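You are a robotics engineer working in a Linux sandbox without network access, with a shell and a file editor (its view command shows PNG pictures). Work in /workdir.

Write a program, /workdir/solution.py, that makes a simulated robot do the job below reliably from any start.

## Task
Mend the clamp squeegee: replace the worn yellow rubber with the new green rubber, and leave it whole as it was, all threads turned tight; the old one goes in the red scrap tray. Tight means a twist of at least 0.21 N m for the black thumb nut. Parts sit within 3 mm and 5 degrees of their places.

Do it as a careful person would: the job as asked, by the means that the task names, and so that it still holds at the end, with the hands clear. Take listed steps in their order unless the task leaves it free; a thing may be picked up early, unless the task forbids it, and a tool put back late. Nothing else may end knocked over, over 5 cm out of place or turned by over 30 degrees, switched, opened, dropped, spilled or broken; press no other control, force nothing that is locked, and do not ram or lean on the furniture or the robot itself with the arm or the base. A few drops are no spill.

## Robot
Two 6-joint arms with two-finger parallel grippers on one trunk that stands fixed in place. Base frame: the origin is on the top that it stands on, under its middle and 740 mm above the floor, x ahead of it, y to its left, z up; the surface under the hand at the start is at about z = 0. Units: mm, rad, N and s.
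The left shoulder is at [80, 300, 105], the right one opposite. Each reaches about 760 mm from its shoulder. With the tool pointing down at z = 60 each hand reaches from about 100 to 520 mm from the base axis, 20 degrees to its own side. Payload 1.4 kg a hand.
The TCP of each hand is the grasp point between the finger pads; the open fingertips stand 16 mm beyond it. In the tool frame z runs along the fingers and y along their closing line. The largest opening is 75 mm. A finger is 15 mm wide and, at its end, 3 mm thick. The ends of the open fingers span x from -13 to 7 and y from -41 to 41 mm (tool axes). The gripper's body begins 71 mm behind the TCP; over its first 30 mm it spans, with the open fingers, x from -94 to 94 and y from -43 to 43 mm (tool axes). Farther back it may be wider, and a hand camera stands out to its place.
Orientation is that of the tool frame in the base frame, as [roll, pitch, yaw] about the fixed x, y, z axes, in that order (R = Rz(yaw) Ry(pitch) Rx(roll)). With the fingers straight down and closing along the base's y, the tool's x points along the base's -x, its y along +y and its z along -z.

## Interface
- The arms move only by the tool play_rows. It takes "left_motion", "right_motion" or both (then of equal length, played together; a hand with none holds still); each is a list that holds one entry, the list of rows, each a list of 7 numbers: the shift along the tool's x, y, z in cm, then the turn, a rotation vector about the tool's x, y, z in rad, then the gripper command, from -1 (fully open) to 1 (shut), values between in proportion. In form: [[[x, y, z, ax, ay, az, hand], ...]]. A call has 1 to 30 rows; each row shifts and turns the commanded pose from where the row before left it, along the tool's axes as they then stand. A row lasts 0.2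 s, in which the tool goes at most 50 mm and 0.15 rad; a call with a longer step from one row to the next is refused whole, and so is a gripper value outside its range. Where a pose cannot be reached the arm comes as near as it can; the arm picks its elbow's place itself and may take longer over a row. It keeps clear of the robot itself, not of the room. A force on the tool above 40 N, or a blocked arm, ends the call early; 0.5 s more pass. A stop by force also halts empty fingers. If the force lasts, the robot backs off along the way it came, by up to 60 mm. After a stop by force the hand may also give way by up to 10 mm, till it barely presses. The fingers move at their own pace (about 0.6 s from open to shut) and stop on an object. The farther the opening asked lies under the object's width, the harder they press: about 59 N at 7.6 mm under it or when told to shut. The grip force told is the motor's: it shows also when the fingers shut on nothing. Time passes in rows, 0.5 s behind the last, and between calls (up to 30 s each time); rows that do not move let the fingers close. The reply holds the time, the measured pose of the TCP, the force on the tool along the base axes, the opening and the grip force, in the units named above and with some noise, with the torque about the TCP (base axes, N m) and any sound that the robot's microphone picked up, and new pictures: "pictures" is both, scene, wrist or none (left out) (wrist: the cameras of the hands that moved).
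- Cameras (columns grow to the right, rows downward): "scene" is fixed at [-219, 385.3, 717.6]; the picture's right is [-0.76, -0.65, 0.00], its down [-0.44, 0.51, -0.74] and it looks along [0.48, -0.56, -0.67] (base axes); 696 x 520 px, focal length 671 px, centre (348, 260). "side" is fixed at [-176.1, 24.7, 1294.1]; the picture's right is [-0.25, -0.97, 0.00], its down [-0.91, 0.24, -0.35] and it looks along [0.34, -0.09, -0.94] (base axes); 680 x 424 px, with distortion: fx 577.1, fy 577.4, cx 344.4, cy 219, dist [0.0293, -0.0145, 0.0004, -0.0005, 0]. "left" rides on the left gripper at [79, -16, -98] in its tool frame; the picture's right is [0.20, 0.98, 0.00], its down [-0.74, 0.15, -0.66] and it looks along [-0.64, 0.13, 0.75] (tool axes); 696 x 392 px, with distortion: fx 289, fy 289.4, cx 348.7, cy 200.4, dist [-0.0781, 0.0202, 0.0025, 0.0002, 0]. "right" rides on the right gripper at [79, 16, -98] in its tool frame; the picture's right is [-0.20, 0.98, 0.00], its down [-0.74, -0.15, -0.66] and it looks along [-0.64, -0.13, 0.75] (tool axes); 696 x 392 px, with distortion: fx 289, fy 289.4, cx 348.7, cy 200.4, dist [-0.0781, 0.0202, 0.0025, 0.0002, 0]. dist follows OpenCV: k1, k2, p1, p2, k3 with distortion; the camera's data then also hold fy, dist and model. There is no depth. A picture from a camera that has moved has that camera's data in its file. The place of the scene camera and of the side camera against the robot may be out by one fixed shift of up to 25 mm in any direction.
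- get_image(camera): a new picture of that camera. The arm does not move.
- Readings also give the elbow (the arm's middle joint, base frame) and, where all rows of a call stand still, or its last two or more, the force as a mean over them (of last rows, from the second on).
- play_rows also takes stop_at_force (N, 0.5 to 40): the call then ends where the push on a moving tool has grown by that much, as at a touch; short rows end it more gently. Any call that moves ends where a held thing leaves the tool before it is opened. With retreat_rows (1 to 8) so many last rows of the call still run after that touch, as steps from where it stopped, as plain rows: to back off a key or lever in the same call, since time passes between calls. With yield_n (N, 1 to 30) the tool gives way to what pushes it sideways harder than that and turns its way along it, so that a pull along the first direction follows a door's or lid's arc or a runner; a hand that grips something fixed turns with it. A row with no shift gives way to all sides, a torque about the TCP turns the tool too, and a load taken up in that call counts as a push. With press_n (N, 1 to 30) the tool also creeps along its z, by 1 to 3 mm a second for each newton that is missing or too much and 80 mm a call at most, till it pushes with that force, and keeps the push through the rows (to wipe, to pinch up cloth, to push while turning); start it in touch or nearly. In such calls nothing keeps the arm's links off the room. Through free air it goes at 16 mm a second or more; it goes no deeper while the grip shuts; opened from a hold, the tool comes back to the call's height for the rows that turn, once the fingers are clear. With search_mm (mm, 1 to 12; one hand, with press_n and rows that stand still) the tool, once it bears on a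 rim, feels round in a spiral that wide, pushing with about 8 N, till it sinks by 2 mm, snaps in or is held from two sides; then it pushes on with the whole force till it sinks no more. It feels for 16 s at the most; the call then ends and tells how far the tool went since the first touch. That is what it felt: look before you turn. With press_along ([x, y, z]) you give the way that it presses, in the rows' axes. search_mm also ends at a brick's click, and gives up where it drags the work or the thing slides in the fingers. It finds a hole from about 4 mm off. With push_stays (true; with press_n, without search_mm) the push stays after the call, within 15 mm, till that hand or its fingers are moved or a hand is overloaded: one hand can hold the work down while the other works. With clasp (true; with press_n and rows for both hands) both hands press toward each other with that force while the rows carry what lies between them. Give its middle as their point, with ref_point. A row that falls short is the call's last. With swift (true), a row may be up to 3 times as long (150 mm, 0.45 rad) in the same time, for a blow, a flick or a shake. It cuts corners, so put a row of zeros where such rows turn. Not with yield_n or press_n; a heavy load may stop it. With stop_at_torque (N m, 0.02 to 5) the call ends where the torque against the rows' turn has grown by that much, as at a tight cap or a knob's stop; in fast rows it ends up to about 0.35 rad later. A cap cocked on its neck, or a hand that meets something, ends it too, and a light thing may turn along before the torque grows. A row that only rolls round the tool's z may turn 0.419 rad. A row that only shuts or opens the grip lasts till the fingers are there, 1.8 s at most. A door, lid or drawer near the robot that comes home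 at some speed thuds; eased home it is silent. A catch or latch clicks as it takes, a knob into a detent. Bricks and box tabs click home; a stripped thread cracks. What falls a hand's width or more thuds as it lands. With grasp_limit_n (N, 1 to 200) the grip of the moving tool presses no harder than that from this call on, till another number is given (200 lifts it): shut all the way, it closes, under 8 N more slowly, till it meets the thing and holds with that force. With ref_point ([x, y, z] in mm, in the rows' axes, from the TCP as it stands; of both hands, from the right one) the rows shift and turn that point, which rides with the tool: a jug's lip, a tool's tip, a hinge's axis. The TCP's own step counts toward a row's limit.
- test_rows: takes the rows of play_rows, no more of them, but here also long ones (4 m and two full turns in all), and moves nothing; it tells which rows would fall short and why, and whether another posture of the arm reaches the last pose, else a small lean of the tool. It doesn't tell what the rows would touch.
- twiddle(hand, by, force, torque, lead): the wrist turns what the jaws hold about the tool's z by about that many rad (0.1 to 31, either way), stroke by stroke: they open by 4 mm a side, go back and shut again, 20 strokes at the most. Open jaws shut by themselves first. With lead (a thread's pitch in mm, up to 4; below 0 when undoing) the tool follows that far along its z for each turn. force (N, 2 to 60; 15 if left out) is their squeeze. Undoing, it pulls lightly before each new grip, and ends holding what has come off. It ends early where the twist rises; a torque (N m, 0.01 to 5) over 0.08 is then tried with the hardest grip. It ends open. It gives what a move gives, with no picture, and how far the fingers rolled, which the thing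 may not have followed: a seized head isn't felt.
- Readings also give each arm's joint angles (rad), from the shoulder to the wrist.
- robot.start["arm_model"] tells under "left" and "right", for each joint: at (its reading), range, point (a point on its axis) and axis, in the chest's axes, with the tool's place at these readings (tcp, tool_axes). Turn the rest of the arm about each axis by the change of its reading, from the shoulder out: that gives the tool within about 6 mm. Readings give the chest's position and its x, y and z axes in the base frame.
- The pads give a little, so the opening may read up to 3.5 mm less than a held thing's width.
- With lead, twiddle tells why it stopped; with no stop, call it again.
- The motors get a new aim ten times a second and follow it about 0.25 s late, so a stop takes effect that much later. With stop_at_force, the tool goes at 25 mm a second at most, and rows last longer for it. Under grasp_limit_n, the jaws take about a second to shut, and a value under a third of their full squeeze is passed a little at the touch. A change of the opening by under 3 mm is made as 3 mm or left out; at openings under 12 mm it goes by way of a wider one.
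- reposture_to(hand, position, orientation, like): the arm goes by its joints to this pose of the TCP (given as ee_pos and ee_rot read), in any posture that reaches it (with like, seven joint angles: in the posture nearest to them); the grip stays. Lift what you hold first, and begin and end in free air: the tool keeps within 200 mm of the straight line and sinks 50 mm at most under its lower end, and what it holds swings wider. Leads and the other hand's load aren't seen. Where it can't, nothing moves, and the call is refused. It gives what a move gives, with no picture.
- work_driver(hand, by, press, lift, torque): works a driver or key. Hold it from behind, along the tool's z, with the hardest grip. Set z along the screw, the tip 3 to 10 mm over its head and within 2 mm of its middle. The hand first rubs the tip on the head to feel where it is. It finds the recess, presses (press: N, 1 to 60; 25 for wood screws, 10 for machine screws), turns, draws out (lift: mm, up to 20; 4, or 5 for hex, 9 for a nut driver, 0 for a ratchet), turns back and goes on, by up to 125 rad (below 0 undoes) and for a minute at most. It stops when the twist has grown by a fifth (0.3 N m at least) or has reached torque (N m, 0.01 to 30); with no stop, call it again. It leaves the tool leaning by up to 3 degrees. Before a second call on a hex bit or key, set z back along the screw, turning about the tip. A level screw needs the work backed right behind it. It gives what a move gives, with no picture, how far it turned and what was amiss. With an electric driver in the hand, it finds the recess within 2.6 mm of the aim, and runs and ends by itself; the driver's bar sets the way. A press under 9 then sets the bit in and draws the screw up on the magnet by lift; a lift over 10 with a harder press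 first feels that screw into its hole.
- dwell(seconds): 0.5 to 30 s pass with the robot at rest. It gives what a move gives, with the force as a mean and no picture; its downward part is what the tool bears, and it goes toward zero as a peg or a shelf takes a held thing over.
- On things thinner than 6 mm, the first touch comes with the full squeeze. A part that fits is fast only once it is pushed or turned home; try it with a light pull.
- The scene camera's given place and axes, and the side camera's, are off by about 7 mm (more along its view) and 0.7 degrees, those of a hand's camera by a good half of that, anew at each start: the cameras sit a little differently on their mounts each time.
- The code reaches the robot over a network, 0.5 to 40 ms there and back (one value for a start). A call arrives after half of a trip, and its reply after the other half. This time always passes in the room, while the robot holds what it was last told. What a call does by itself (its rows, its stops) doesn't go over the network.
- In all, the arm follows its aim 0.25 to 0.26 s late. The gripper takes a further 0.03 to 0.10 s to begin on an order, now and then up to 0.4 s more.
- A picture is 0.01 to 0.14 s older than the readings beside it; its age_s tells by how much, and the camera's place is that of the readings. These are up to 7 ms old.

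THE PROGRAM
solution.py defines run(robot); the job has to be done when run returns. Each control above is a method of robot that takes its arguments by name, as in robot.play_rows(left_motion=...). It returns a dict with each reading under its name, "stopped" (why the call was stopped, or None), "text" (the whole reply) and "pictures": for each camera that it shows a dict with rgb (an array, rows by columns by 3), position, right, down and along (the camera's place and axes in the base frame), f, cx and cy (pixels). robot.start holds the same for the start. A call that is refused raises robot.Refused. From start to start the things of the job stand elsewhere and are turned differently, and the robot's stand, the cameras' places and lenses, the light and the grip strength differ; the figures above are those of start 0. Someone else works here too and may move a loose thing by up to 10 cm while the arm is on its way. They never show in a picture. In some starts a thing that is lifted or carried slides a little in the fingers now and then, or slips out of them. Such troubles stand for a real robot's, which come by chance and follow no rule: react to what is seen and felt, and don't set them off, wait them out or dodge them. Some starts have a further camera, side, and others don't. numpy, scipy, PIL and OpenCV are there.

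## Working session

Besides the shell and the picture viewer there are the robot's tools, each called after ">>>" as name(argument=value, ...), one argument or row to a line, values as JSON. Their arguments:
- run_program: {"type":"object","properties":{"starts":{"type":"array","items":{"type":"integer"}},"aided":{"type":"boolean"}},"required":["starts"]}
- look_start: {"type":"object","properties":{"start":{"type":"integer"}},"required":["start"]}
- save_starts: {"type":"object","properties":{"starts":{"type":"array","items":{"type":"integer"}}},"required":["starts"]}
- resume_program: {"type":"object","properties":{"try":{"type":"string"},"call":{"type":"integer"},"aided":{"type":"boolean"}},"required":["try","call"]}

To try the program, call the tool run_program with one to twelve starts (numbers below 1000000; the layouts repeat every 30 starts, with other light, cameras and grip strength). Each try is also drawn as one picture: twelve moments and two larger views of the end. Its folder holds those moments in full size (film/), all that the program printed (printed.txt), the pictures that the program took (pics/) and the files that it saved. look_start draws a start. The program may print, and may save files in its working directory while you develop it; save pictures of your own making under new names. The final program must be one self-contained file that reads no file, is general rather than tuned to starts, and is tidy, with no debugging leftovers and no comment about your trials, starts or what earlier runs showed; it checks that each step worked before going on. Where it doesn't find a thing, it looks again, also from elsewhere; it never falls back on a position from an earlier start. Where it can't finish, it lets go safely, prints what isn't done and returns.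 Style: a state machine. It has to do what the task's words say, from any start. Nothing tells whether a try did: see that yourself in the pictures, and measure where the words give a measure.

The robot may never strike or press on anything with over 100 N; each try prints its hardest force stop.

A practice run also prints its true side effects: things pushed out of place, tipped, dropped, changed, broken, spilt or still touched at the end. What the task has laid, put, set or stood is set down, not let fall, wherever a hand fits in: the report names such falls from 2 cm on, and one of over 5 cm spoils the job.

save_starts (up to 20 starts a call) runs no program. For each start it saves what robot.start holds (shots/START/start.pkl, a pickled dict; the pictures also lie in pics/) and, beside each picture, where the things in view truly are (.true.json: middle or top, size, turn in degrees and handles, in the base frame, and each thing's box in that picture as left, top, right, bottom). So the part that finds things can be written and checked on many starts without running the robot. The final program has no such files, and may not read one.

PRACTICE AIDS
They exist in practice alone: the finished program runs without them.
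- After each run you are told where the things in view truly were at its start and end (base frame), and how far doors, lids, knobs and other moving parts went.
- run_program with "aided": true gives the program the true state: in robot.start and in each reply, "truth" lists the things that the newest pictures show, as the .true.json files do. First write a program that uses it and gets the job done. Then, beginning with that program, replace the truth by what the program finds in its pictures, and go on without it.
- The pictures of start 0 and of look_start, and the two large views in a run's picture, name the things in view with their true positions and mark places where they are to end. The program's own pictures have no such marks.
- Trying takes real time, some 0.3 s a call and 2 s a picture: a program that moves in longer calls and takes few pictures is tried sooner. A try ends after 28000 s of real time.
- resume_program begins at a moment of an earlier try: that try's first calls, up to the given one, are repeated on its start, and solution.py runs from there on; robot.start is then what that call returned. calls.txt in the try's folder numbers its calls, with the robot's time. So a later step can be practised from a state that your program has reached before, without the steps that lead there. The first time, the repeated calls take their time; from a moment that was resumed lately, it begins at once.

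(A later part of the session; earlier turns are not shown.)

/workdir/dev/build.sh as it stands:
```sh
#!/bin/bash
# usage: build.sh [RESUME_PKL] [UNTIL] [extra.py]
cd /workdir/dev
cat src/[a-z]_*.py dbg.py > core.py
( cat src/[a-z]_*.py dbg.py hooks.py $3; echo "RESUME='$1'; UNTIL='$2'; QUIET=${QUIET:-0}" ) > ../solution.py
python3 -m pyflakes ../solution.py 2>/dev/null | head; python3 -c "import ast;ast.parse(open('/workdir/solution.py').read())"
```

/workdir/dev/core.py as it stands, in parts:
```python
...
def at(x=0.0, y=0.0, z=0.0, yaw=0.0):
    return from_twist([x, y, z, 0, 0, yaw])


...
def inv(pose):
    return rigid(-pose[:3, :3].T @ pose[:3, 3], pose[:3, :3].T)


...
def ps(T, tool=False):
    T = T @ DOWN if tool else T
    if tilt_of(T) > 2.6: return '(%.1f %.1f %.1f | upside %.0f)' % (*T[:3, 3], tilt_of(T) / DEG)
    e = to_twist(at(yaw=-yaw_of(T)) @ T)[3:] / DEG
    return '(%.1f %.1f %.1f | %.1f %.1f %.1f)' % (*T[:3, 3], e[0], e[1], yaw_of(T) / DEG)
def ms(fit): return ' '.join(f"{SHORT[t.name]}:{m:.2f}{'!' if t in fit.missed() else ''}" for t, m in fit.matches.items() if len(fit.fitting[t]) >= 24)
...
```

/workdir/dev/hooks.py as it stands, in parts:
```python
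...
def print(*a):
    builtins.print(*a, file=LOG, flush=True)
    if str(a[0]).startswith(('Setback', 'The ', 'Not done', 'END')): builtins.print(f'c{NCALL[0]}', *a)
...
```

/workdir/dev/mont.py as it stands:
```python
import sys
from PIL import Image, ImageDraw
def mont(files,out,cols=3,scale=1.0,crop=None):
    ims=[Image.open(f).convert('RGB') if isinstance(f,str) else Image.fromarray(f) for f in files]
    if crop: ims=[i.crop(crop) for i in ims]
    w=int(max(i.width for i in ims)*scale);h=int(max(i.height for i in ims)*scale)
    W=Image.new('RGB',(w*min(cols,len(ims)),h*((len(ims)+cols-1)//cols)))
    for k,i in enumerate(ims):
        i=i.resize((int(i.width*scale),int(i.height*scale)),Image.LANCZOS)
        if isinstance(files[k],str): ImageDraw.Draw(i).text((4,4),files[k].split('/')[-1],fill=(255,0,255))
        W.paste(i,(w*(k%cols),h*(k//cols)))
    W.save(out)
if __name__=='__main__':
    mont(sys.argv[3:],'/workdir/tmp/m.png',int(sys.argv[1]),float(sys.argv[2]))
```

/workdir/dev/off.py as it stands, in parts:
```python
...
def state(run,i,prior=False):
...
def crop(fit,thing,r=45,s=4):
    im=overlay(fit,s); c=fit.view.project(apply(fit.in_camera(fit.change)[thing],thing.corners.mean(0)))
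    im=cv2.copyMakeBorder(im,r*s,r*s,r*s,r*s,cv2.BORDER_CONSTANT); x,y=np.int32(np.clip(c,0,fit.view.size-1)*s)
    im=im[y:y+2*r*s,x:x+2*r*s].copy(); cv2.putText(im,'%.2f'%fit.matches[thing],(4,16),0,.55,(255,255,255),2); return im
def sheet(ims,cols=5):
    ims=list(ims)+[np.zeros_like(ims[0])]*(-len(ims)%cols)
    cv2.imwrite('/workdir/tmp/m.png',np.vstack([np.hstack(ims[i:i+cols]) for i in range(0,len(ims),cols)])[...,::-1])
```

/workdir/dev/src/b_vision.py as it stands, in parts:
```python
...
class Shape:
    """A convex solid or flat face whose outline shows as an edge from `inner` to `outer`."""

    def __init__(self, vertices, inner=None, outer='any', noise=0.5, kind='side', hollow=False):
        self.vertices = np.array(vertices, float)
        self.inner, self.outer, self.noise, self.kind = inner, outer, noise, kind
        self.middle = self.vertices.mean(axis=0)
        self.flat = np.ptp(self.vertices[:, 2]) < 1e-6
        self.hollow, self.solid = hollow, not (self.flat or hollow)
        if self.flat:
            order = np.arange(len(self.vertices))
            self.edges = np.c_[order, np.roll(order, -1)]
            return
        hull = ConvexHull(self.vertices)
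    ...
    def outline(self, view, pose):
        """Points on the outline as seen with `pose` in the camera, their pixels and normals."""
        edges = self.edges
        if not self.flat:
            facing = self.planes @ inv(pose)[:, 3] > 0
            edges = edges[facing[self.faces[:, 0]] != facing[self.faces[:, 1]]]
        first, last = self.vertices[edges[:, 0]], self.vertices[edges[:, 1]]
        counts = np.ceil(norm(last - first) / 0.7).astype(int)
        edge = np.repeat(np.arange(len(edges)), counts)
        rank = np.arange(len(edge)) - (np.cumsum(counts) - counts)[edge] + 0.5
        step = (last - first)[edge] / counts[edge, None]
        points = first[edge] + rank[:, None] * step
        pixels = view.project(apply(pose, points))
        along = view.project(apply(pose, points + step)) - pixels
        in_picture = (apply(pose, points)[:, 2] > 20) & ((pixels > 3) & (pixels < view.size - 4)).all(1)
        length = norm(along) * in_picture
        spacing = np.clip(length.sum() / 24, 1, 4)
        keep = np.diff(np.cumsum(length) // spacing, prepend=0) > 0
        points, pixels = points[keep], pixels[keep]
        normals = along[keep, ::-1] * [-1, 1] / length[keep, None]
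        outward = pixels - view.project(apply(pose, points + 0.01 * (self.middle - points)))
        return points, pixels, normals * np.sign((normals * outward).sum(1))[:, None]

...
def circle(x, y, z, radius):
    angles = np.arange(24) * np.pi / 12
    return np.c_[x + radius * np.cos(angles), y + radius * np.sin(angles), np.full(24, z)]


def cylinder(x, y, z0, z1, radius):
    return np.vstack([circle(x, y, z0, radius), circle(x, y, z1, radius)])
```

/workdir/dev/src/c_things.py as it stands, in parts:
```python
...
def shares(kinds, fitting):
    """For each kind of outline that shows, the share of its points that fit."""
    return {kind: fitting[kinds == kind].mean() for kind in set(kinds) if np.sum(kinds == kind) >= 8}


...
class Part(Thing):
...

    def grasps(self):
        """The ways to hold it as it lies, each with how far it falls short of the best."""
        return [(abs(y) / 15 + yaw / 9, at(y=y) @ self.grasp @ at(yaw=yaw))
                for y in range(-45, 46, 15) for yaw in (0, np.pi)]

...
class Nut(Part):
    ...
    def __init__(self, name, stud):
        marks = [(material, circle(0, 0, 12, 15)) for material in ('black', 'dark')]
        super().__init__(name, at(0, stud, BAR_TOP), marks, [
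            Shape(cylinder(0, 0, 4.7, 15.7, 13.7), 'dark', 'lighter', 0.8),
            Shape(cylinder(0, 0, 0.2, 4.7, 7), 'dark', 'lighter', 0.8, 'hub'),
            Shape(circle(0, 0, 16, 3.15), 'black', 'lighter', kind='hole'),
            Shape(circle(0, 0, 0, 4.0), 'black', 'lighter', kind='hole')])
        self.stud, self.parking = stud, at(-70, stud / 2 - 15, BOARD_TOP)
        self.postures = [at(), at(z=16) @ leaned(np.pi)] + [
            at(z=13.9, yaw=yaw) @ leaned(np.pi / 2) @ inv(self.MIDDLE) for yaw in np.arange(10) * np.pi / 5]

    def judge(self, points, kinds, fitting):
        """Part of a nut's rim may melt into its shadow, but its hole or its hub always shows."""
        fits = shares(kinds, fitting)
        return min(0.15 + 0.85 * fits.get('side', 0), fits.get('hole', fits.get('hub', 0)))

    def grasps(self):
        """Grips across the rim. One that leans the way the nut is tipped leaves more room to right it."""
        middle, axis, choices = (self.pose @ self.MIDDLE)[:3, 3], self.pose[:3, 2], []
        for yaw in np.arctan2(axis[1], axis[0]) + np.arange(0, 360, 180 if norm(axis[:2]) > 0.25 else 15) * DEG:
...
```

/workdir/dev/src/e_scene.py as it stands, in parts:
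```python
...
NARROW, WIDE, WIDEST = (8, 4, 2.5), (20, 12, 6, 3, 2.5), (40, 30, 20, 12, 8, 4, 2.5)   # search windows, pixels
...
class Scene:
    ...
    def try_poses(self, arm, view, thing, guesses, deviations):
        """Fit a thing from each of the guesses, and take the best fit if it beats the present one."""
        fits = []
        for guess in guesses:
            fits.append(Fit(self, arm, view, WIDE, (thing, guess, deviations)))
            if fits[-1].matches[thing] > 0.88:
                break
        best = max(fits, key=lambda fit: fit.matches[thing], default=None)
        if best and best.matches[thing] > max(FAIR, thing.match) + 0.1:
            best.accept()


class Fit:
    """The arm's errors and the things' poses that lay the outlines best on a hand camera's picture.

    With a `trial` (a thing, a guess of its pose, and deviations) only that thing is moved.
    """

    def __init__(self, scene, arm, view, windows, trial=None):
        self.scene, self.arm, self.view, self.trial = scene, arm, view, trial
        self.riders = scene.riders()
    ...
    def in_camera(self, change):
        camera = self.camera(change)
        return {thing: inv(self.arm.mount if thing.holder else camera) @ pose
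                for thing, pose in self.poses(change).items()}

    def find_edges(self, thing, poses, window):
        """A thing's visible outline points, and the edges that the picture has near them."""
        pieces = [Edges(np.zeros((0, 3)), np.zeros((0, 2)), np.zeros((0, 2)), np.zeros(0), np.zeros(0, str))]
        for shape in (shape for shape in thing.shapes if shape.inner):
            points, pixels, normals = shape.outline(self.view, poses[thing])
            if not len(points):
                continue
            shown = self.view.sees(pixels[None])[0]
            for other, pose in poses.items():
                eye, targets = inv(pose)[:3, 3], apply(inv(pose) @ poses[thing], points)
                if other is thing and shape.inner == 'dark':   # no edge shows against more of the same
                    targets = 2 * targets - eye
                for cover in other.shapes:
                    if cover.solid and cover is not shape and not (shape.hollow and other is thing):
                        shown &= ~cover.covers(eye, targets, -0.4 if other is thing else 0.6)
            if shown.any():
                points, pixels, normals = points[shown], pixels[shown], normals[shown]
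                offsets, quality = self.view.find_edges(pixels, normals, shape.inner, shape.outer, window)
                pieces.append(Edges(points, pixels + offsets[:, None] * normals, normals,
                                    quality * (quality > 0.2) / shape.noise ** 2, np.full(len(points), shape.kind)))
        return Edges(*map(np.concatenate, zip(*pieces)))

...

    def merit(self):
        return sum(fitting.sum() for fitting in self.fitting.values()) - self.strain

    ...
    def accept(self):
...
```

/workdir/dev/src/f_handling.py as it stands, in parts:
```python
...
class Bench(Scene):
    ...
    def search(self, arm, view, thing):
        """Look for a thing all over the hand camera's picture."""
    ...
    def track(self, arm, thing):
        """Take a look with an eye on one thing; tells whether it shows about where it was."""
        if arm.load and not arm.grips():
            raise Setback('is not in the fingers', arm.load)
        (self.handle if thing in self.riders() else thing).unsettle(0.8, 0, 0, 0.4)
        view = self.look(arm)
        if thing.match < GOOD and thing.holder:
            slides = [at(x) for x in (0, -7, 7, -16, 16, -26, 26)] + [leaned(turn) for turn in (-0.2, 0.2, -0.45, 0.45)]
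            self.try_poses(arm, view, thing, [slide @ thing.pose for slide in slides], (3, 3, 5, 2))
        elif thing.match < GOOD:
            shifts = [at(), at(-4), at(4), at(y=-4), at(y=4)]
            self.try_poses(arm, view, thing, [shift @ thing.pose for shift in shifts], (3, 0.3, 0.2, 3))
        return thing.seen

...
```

View /workdir/tmp/m.png

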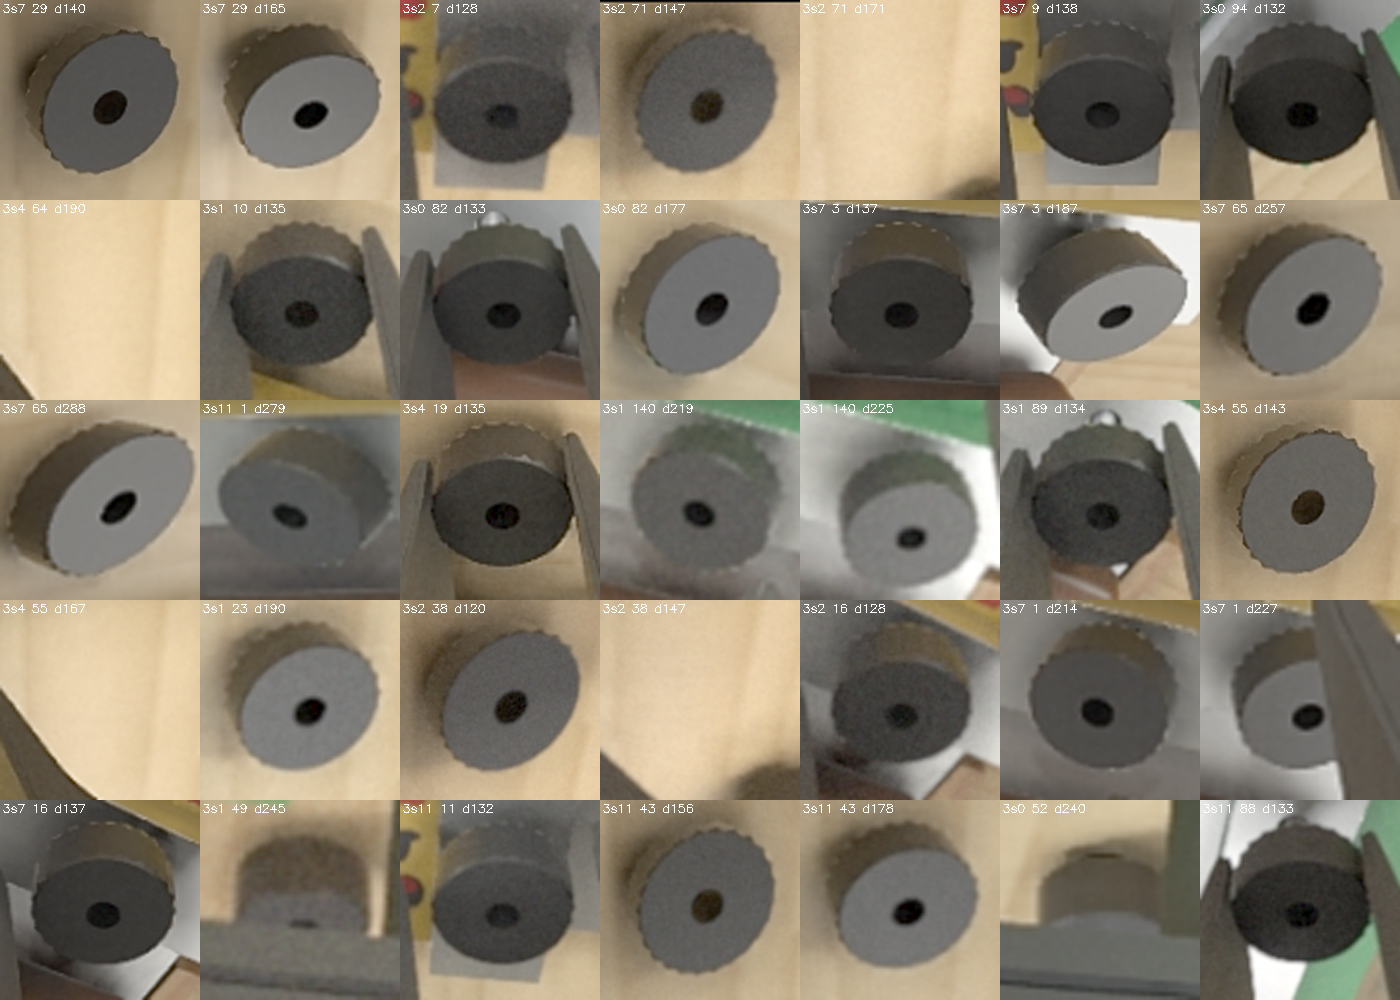

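```bash
cd /workdir/dev && python3 - <<'E'
import re
p='src/b_vision.py'; s=open(p).read()
s=s.replace('''    """A convex solid or flat face whose outline shows as an edge from `inner` to `outer`."""
''','''    """A convex solid or flat face whose outline shows as an edge from `inner` to `outer`.

    A face is seen only from the side from which its corners run anticlockwise.
    """
''')
s=s.replace('''        edges = self.edges
        if not self.flat:
            facing = self.planes @ inv(pose)[:, 3] > 0
            edges = edges[facing[self.faces[:, 0]] != facing[self.faces[:, 1]]]
''','''        eye = inv(pose)[:, 3]
        if self.flat:
            edges = self.edges if np.linalg.det(self.vertices[:3] - eye[:3]) < 0 else self.edges[:0]
        else:
            facing = self.planes @ eye > 0
            edges = self.edges[facing[self.faces[:, 0]] != facing[self.faces[:, 1]]]
''')
open(p,'w').write(s)
p='src/c_things.py'; s=open(p).read()
a=s.index("            Shape(cylinder(0, 0, 4.7, 15.7, 13.7), 'dark'"); b=s.index("        self.stud, self.parking = stud")
s=s[:a]+'''            Shape(cylinder(0, 0, 4.7, 15.7, 13.7), 'any', 'lighter', 1.2),
            Shape(cylinder(0, 0, 0.2, 4.7, 7), 'any', 'lighter', 1.2, 'hub'),
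            Shape(circle(0, 0, 15.9, 13.7), 'dark', kind='face'),
            Shape(circle(0, 0, 4.6, 13.7)[::-1], 'dark', kind='face'),
            Shape(circle(0, 0, 16, 3.15), 'any', 'lighter', kind='hole'),
            Shape(circle(0, 0, 0, 4.0)[::-1], 'any', 'lighter', kind='hole')])
'''+s[b:]
open(p,'w').write(s)
p='src/e_scene.py'; s=open(p).read()
s=s.replace("if other is thing and shape.inner == 'dark':   # no edge","if other is thing and shape.solid and shape.inner == 'any':   # no edge")
open(p,'w').write(s)
E
./build.sh; cat > t_nut.py <<'E'
from off import *
import glob,random
random.seed(3)
ims=[]
runs=[r.split('/')[-1] for r in sorted(glob.glob('/workdir/runs/01[23]_start*')) if os.path.isdir(r+'/fit')]
items=[]
for r in runs:
    n=len(glob.glob(f'/workdir/runs/{r}/fit/*.pkl'))
    items+=[(r,i) for i in range(n)]
random.shuffle(items)
rows=[]
for r,i in items[:260]:
    J,A,v=state(r,i)
    for nut in J.nuts:
        f=Fit(J,A,v,NARROW,(nut,nut.pose,(2,.5,.5,1)))
        e=f.edges[nut]
        if len(e.points)<24: continue
        sh=shares(e.kinds,f.fitting[nut])
        bias={k:np.median(f.misses[nut][(e.kinds==k)&(e.weights>0)]) if ((e.kinds==k)&(e.weights>0)).any() else np.nan for k in sh}
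        rows.append((r,i,nut.name,sh,bias,crop(f,nut,35,3)))
pickle.dump(rows,open('/workdir/tmp/rows.pkl','wb'))
for k in ('side','hub','face','hole'):
    x=np.array([q[3][k] for q in rows if k in q[3]]); print(k,len(x),np.histogram(x,np.linspace(0,1,11))[0],np.nanmedian([q[4][k] for q in rows if k in q[3]]))
rows=[q for q in rows if 'face' in q[3] and q[3]['face']>.15]
rows.sort(key=lambda q:min(q[3]['face'],q[3].get('hole',1)))
for q in rows[:30]: print(q[:3],{k:round(v,2) for k,v in q[3].items()})
sheet([q[5] for q in rows[:30]],6)
E
time python3 t_nut.py
```

```text
side 375 [ 22   0   0   1   7   9  36  85  79 136] 0.08699353539828936
hub 2 [0 0 0 0 0 1 0 0 1 0] 0.09311132326219757
face 375 [ 22   1   0   2   5   6  15  39 119 166] 0.3340959171260375
hole 365 [ 28   0   1   0   0   1   0   1   8 326] -0.08557056945692232
('013_start1', 130, 'left nut') {np.str_('hole'): np.float64(0.0), np.str_('face'): np.float64(0.48), np.str_('side'): np.float64(0.41)}
('013_start1', 140, 'left nut') {np.str_('hole'): np.float64(0.04), np.str_('face'): np.float64(0.4), np.str_('side'): np.float64(0.45)}
('013_start1', 120, 'left nut') {np.str_('hole'): np.float64(0.04), np.str_('face'): np.float64(0.4), np.str_('side'): np.float64(0.41)}
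('013_start1', 121, 'left nut') {np.str_('hole'): np.float64(0.09), np.str_('face'): np.float64(0.36), np.str_('side'): np.float64(0.41)}
('013_start1', 137, 'left nut') {np.str_('hole'): np.float64(0.09), np.str_('face'): np.float64(0.32), np.str_('side'): np.float64(0.34)}
('013_start1', 138, 'left nut') {np.str_('hole'): np.float64(0.22), np.str_('face'): np.float64(0.4), np.str_('side'): np.float64(0.41)}
('013_start4', 41, 'right nut') {np.str_('hole'): np.float64(1.0), np.str_('face'): np.float64(0.45), np.str_('side'): np.float64(0.84)}
('013_start0', 59, 'left nut') {np.str_('hole'): np.float64(0.5), np.str_('face'): np.float64(0.92), np.str_('side'): np.float64(1.0)}
('013_start1', 49, 'left nut') {np.str_('hole'): np.float64(1.0), np.str_('face'): np.float64(0.52), np.str_('side'): np.float64(0.54)}
('013_start2', 0, 'right nut') {np.str_('face'): np.float64(0.55), np.str_('side'): np.float64(1.0)}
('013_start11', 100, 'left nut') {np.str_('hole'): np.float64(1.0), np.str_('face'): np.float64(0.57), np.str_('side'): np.float64(0.96)}
('013_start1', 29, 'right nut') {np.str_('hole'): np.float64(1.0), np.str_('face'): np.float64(0.58), np.str_('side'): np.float64(0.82)}
('013_start1', 66, 'right nut') {np.str_('hole'): np.float64(1.0), np.str_('face'): np.float64(0.58), np.str_('side'): np.float64(0.75)}
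('013_start0', 83, 'right nut') {np.str_('hole'): np.float64(1.0), np.str_('face'): np.float64(0.59), np.str_('side'): np.float64(0.93)}
('013_start1', 101, 'right nut') {np.str_('hole'): np.float64(0.91), np.str_('face'): np.float64(0.62), np.str_('side'): np.float64(0.52)}
('013_start11', 68, 'left nut') {np.str_('face'): np.float64(0.64), np.str_('side'): np.float64(1.0)}
('013_start0', 95, 'left nut') {np.str_('hole'): np.float64(1.0), np.str_('face'): np.float64(0.64), np.str_('side'): np.float64(0.83)}
('013_start2', 15, 'left nut') {np.str_('hole'): np.float64(1.0), np.str_('face'): np.float64(0.65), np.str_('side'): np.float64(0.64)}
('013_start7', 0, 'right nut') {np.str_('hole'): np.float64(1.0), np.str_('face'): np.float64(0.65), np.str_('side'): np.float64(0.73)}
('012_start3', 5, 'left nut') {np.str_('hole'): np.float64(1.0), np.str_('face'): np.float64(0.67), np.str_('side'): np.float64(0.86)}
('012_start3', 8, 'left nut') {np.str_('hole'): np.float64(1.0), np.str_('face'): np.float64(0.67), np.str_('side'): np.float64(0.67)}
('013_start11', 88, 'right nut') {np.str_('hole'): np.float64(1.0), np.str_('face'): np.float64(0.68), np.str_('side'): np.float64(0.89)}
('013_start1', 67, 'right nut') {np.str_('hole'): np.float64(1.0), np.str_('face'): np.float64(0.68), np.str_('side'): np.float64(0.79)}
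('012_start3', 4, 'left nut') {np.str_('hole'): np.float64(1.0), np.str_('face'): np.float64(0.68), np.str_('side'): np.float64(0.88)}
('012_start3', 33, 'right nut') {np.str_('hole'): np.float64(1.0), np.str_('face'): np.float64(0.69), np.str_('side'): np.float64(0.69)}
('013_start1', 96, 'left nut') {np.str_('hole'): np.float64(1.0), np.str_('face'): np.float64(0.69), np.str_('side'): np.float64(0.75)}
('013_start2', 22, 'right nut') {np.str_('hole'): np.float64(1.0), np.str_('face'): np.float64(0.69), np.str_('side'): np.float64(0.6)}
('013_start2', 7, 'right nut') {np.str_('hole'): np.float64(1.0), np.str_('face'): np.float64(0.7), np.str_('side'): np.float64(0.7)}
('013_start4', 66, 'right nut') {np.str_('hole'): np.float64(1.0), np.str_('face'): np.float64(0.7), np.str_('side'): np.float64(0.82)}
('013_start11', 121, 'right nut') {np.str_('hole'): np.float64(1.0), np.str_('face'): np.float64(0.71), np.str_('side'): np.float64(0.66)}
real	0m35.949s
user	0m32.374s
sys	0m1.447s
```

View /workdir/tmp/m.png

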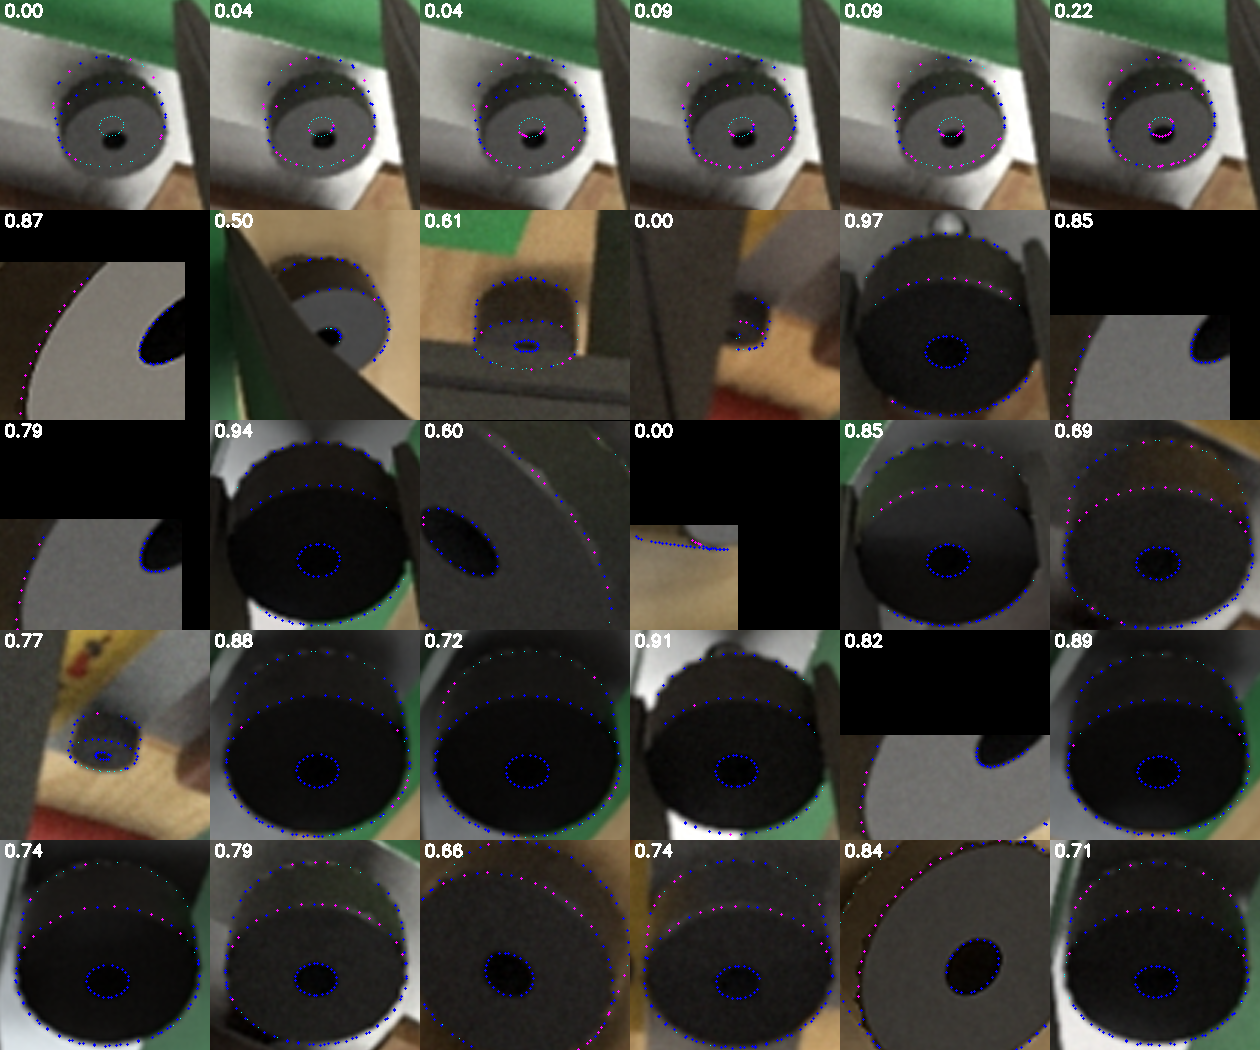

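```bash
cd /workdir/dev && python3 - <<'E'
p='src/c_things.py'; s=open(p).read()
s=s.replace("circle(0, 0, 15.9, 13.7), 'dark', kind='face'","circle(0, 0, 15.9, 13.5), 'dark', noise=0.8").replace("circle(0, 0, 4.6, 13.7)[::-1], 'dark', kind='face'","circle(0, 0, 4.6, 13.5)[::-1], 'dark', noise=0.8")
a=s.index('        """Part of a nut\'s rim may melt'); b=s.index("    def grasps(self):\n        \"\"\"Grips across")
s=s[:a]+'''        """Part of a nut's rim may melt into its shadow, but its hole or its hub always shows."""
        fits = shares(kinds, fitting)
        if 'hole' in fits:
            return min(fits['hole'], fitting.mean() + 0.1)
        return min(fits.get('hub', 0), fitting.mean())

'''+s[b:]
open(p,'w').write(s)
p='src/e_scene.py'; s=open(p).read()
a=s.index("        fits = []\n        for guess in guesses:"); b=s.index("class Fit:")
s=s[:a]+'''        fits = []
        for guess in guesses:
            fits.append(Fit(self, arm, view, WIDE, (thing, guess, deviations)))
            if fits[-1].matches[thing] > 0.88:
                return fits[-1].accept()
        fits += [Fit(self, arm, view, NARROW[1:], (thing, fit.nudged(thing), deviations))
                 for fit in sorted(fits, key=Fit.merit)[-4:]]
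        best = max(fits, key=lambda fit: fit.matches[thing])
        if best.matches[thing] > max(0.5, thing.match) + 0.1:
            best.accept()


'''+s[b:]
s=s.replace('''    def merit(self):''','''    def nudged(self, thing):
        """The thing's pose, shifted by a few millimetres to where most of its outline lies on edges."""
        pose, poses = self.poses(self.change)[thing], self.in_camera(self.change)

        def support(other):
            edges = self.find_edges(thing, {**poses, thing: poses[thing] @ inv(pose) @ other}, 2)
            return edges.weights.sum()
        return max((at(x, y) @ pose for x, y in product(np.linspace(-6, 6, 9), repeat=2)), key=support)

    def merit(self):''')
open(p,'w').write(s)
p='src/f_handling.py'; s=open(p).read()
s=s.replace('''            shifts = [at(), at(-4), at(4), at(y=-4), at(y=4)]
            self.try_poses(arm, view, thing, [shift @ thing.pose for shift in shifts], (3, 0.3, 0.2, 3))''','''            self.try_poses(arm, view, thing, [thing.pose], (3, 0.3, 0.2, 3))''')
open(p,'w').write(s)
E
./build.sh; cat > t_s.py <<'E'
from off import *
ims=[]
for r,idx in (('013_start4',(47,48,50,52,55,57,60,64,66)),('013_start2',(38,54,56,60,71)),('013_start1',(120,130,140))):
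  for i in idx:
    J,A,v=state(r,i); nut=J.nuts[1]; nut.lost=True; nut.match=0
    t=time.time(); J.search(A,v,nut); t=time.time()-t
    print(r,i,ps(nut.pose),'%.2f'%nut.match,'%.1fs'%t)
    f=Fit(J,A,v,(2.5,),(nut,nut.pose,(.3,.3,.3,1))); ims.append(crop(f,nut,40,3))
sheet(ims,6)
E
time python3 t_s.py
```

```text
013_start4 47 (-85.0 106.6 25.1 | upside 180) 0.87 10.9s
013_start4 48 (-69.9 9.7 9.0 | -0.0 -0.0 31.1) 0.00 12.5s
013_start4 50 (-69.9 9.7 9.0 | -0.0 -0.0 31.1) 0.00 9.4s
013_start4 52 (-85.0 106.4 25.3 | upside 180) 1.00 0.3s
013_start4 55 (-69.9 9.7 9.0 | -0.0 -0.0 31.1) 0.00 9.5s
013_start4 57 (-85.0 106.6 25.3 | upside 180) 1.00 0.3s
013_start4 60 (-69.9 9.7 9.0 | -0.0 -0.0 31.1) 0.00 10.5s
013_start4 64 (-69.9 9.7 9.0 | -0.0 -0.0 31.1) 0.00 9.4s
013_start4 66 (-69.9 9.7 9.0 | -0.0 -0.0 31.1) 0.00 10.8s
013_start2 38 (-99.3 52.3 9.6 | -0.3 -0.1 1.4) 1.00 1.9s
013_start2 54 (-98.6 49.9 9.2 | -0.1 0.0 -0.7) 1.00 3.9s
013_start2 56 (-98.8 51.9 9.3 | -0.1 -0.0 1.9) 1.00 0.2s
013_start2 60 (-98.7 51.9 9.4 | -0.1 -0.0 0.8) 1.00 0.2s
013_start2 71 (-98.7 52.0 9.4 | -0.2 -0.0 0.7) 1.00 0.2s
013_start1 120 (1.2 59.7 38.2 | -0.2 0.0 -48.2) 1.00 0.1s
013_start1 130 (1.2 60.0 38.1 | -0.2 0.0 -49.2) 1.00 0.1s
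013_start1 140 (1.4 60.1 38.0 | -0.2 0.0 -49.0) 1.00 0.1s
real	1m22.129s
user	1m19.684s
sys	0m0.290s
```

View /workdir/tmp/m.png

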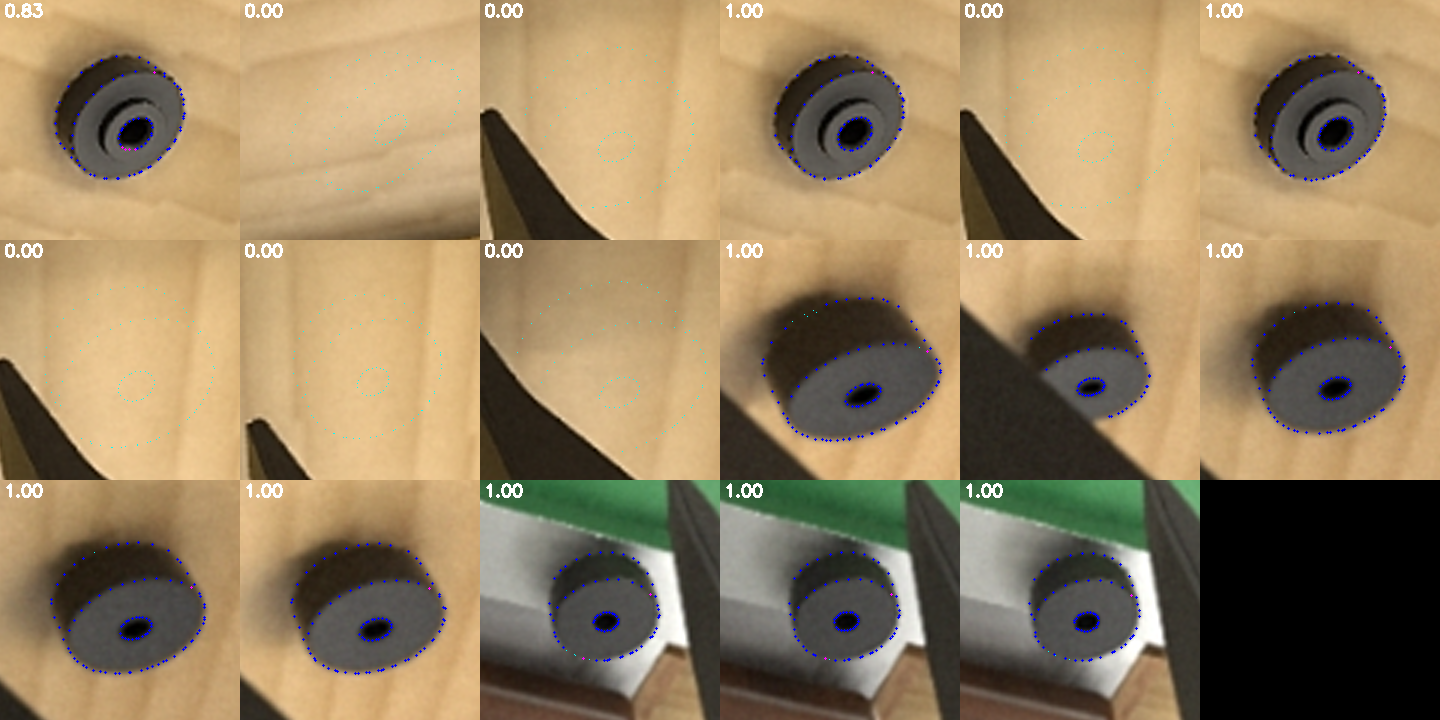

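```bash
cd /workdir/dev && cat > t_l.py <<'E'
from off import *
for r,idx in (('013_start2',(52,53,54,55,56)),('013_start7',(0,1,2,29,30,31)),('013_start4',(0,1,2,30,33))):
  for i in idx:
    J,A,v=state(r,i); t=time.time()
    fs=[Fit(J,A,v,w) for w in (NARROW,WIDE)]
    print(r,i,'%.1fs'%(time.time()-t),*['| %s s%.0f m%.0f'%(ms(f),f.strain,f.merit()) for f in fs])
E
python3 t_l.py; ./build.sh
```

```text
013_start2 52 0.2s | B:0.91 new:0.94 s0 m288 | B:0.99 new:0.94 s2 m299
013_start2 53 0.2s | B:0.91 new:0.92 s1 m285 | B:0.99 new:0.92 s4 m292
013_start2 54 0.3s | B:0.89 H:0.25 new:0.89 n0:0.91 n1:0.00! s8 m492 | B:0.89 H:0.31 new:0.89 n0:0.91 n1:0.00! s9 m494
013_start2 55 0.4s | B:0.90 H:0.70 new:0.89 n0:0.94 n1:0.00! s4 m520 | B:0.89 H:0.70 new:0.88 n0:0.93 n1:0.00! s4 m520
013_start2 56 0.4s | B:0.88 H:0.70 new:0.88 n0:0.93 n1:0.00! s1 m526 | B:0.88 H:0.70 new:0.88 n0:0.93 n1:0.00! s1 m528
013_start7 0 0.4s | B:0.88 H:0.37 old:0.70 new:0.75 bar:0.33 n0:0.82 n1:0.96 s0 m443 | B:0.88 H:0.37 old:0.70 new:0.76 bar:0.33 n0:0.81 n1:0.96 s0 m442
013_start7 1 0.4s | B:0.99 H:0.62 T:0.79 old:0.89 new:0.95 bar:0.94 n0:1.00 n1:0.93 s2 m593 | B:0.98 H:0.62 T:0.82 old:0.89 new:0.95 bar:0.94 n0:1.00 n1:0.93 s2 m594
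013_start7 2 0.4s | B:1.00 H:0.94 T:0.79 old:0.90 bar:0.89 n0:1.00 n1:1.00 s1 m630 | B:1.00 H:0.94 T:0.79 old:0.85 bar:0.89 n0:1.00 n1:1.00 s1 m624
013_start7 29 0.5s | B:1.00 H:0.70 old:0.70 bar:0.86 n0:0.97 n1:1.00 s0 m692 | B:1.00 H:0.70 old:0.70 bar:0.86 n0:0.97 n1:1.00 s0 m694
013_start7 30 0.5s | B:1.00 H:0.70 old:0.70 bar:0.82 n0:0.94 n1:1.00 s0 m663 | B:1.00 H:0.70 old:0.70 bar:0.82 n0:0.94 n1:1.00 s0 m662
013_start7 31 0.4s | B:0.98 H:0.40 T:0.70 old:0.89 bar:0.90 n0:1.00 s1 m588 | B:0.98 H:0.45 T:0.70 old:0.89 bar:0.90 n0:1.00 s1 m588
013_start4 0 0.4s | B:0.98 H:0.30 new:1.00 bar:0.94 n1:0.91 s1 m434 | B:0.98 H:0.30 new:1.00 bar:0.56 n1:0.93 s0 m432
013_start4 1 0.4s | B:1.00 H:0.24 old:0.89 new:0.52 bar:0.94 n1:0.82 s2 m397 | B:1.00 H:0.29 old:0.89 new:0.53 bar:0.94 n1:0.82 s2 m399
013_start4 2 0.4s | B:0.69 H:0.78 T:0.36 old:0.85 new:1.00 bar:0.93 n0:1.00 n1:1.00 s2 m596 | B:0.67 H:0.78 T:0.27 old:0.90 new:1.00 bar:0.93 n0:1.00 n1:1.00 s2 m596
013_start4 30 0.4s | B:0.98 H:0.87 old:0.88 bar:0.88 n0:1.00 n1:0.96 s0 m617 | B:0.98 H:0.85 old:0.88 bar:0.88 n0:1.00 n1:0.95 s0 m616
013_start4 33 0.4s | B:1.00 H:0.75 old:0.78 bar:0.93 n0:1.00 n1:1.00 s0 m491 | B:1.00 H:0.75 old:0.78 bar:0.93 n0:1.00 n1:1.00 s0 m492
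```

>>> run_program(
  starts=[4,2],
  aided=true,
)

```text
start 4: the program ran to its end; ended at 162 s after 74 calls; force stops 0; side effects: none; picture: runs/014_start4/film.png
truly, at the start (base frame, mm): new green rubber middle [326.0, 153.0, 22.0], turned 0.0 degrees; clamp bar middle [345.0, -173.0, 32.0], turned -90.0 degrees; black thumb nut middle [345.0, -113.0, 46.0], turned -90.0 degrees; black thumb nut middle [344.0, -233.0, 46.0], turned -90.0 degrees; worn yellow rubber middle [335.0, -173.0, 21.0], turned -90.0 degrees; red scrap tray top [324.0, -442.0, 13.0], turned 0.0 degrees; squeegee handle middle [382.0, -173.0, 28.0], turned -90.0 degrees; squeegee board middle [325.0, -172.0, 9.0], turned -90.0 degrees; red scrap tray middle [324.0, -442.0, 20.0], turned 0.0 degrees; squeegee leaflet middle [599.0, -234.0, 133.0], turned -88.0 degrees
truly, at the end (base frame, mm): new green rubber middle [326.0, 152.0, 22.0], turned 0.0 degrees; clamp bar middle [344.0, -173.0, 32.0], turned -90.0 degrees; black thumb nut middle [345.0, -113.0, 46.0], turned -90.0 degrees; black thumb nut middle [375.0, -193.0, 25.0], turned -28.0 degrees; worn yellow rubber middle [334.0, -173.0, 21.0], turned -90.0 degrees; red scrap tray top [324.0, -443.0, 13.0], turned 0.0 degrees; squeegee handle middle [382.0, -173.0, 28.0], turned -90.0 degrees; squeegee board middle [325.0, -173.0, 9.0], turned -90.0 degrees; red scrap tray middle [324.0, -443.0, 20.0], turned 0.0 degrees; squeegee leaflet middle [599.0, -234.0, 133.0], turned -88.0 degrees
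c70 Setback (take off the right nut): there is no room for the right nut
c70 Setback (empty the hands): there is no room for the right nut
c70 Setback (empty the hands): there is no room for the right nut
c70 Setback (empty the hands): there is no room for the right nut
c70 Setback (empty the hands): there is no room for the right nut
c70 Setback (empty the hands): there is no room for the right nut
c70 Setback (empty the hands): there is no room for the right nut
c70 Setback (empty the hands): there is no room for the right nut
c70 Setback (empty the hands): there is no room for the right nut
c70 Setback (let go and report): there is no room for the right nut
c74 Not done: take off the right nut; take off the left nut; lift off the clamp bar; lay the worn rubber in the scrap tray; put the new rubber on the studs; put the clamp bar back; start the right nut; start the left nut; tighten the left nut; tighten the right nut; check the mended squeegee
c74 END FAILED {'UNDO_RIGHT_NUT': 9}

start 2: the program ran to its end; ended at 146 s after 69 calls; force stops 0; side effects: none; picture: runs/014_start2/film.png
truly, at the start (base frame, mm): new green rubber middle [310.0, 148.0, 22.0], turned -5.0 degrees; clamp bar middle [301.0, -178.0, 32.0], turned -95.0 degrees; black thumb nut middle [306.0, -118.0, 46.0], turned -95.0 degrees; black thumb nut middle [295.0, -238.0, 46.0], turned -95.0 degrees; worn yellow rubber middle [291.0, -177.0, 21.0], turned -95.0 degrees; red scrap tray top [256.0, -445.0, 13.0], turned -5.0 degrees; squeegee handle middle [338.0, -181.0, 28.0], turned -95.0 degrees; squeegee leaflet middle [558.0, -199.0, 133.0], turned -92.0 degrees; squeegee board middle [281.0, -176.0, 9.0], turned -95.0 degrees; red scrap tray middle [256.0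, -445.0, 20.0], turned -5.0 degrees
truly, at the end (base frame, mm): new green rubber middle [310.0, 148.0, 22.0], turned -5.0 degrees; clamp bar middle [300.0, -179.0, 32.0], turned -95.0 degrees; black thumb nut middle [305.0, -119.0, 46.0], turned -95.0 degrees; black thumb nut middle [294.0, -238.0, 52.0], turned 19.0 degrees; worn yellow rubber middle [290.0, -178.0, 21.0], turned -95.0 degrees; red scrap tray top [256.0, -445.0, 13.0], turned -5.0 degrees; squeegee handle middle [337.0, -182.0, 28.0], turned -95.0 degrees; squeegee leaflet middle [558.0, -199.0, 133.0], turned -92.0 degrees; squeegee board middle [281.0, -176.0, 9.0], turned -95.0 degrees; red scrap tray middle [256.0, -445.0, 20.0], turned -5.0 degrees
c65 Setback (take off the right nut): there is no room for the right nut
c65 Setback (empty the hands): there is no room for the right nut
c65 Setback (empty the hands): there is no room for the right nut
c65 Setback (empty the hands): there is no room for the right nut
c65 Setback (empty the hands): there is no room for the right nut
c65 Setback (empty the hands): there is no room for the right nut
c65 Setback (empty the hands): there is no room for the right nut
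c65 Setback (empty the hands): there is no room for the right nut
c65 Setback (empty the hands): there is no room for the right nut
c65 Setback (let go and report): there is no room for the right nut
c69 Not done: take off the right nut; take off the left nut; lift off the clamp bar; lay the worn rubber in the scrap tray; put the new rubber on the studs; put the clamp bar back; start the right nut; start the left nut; tighten the left nut; tighten the right nut; check the mended squeegee
c69 END FAILED {'UNDO_RIGHT_NUT': 9}
```

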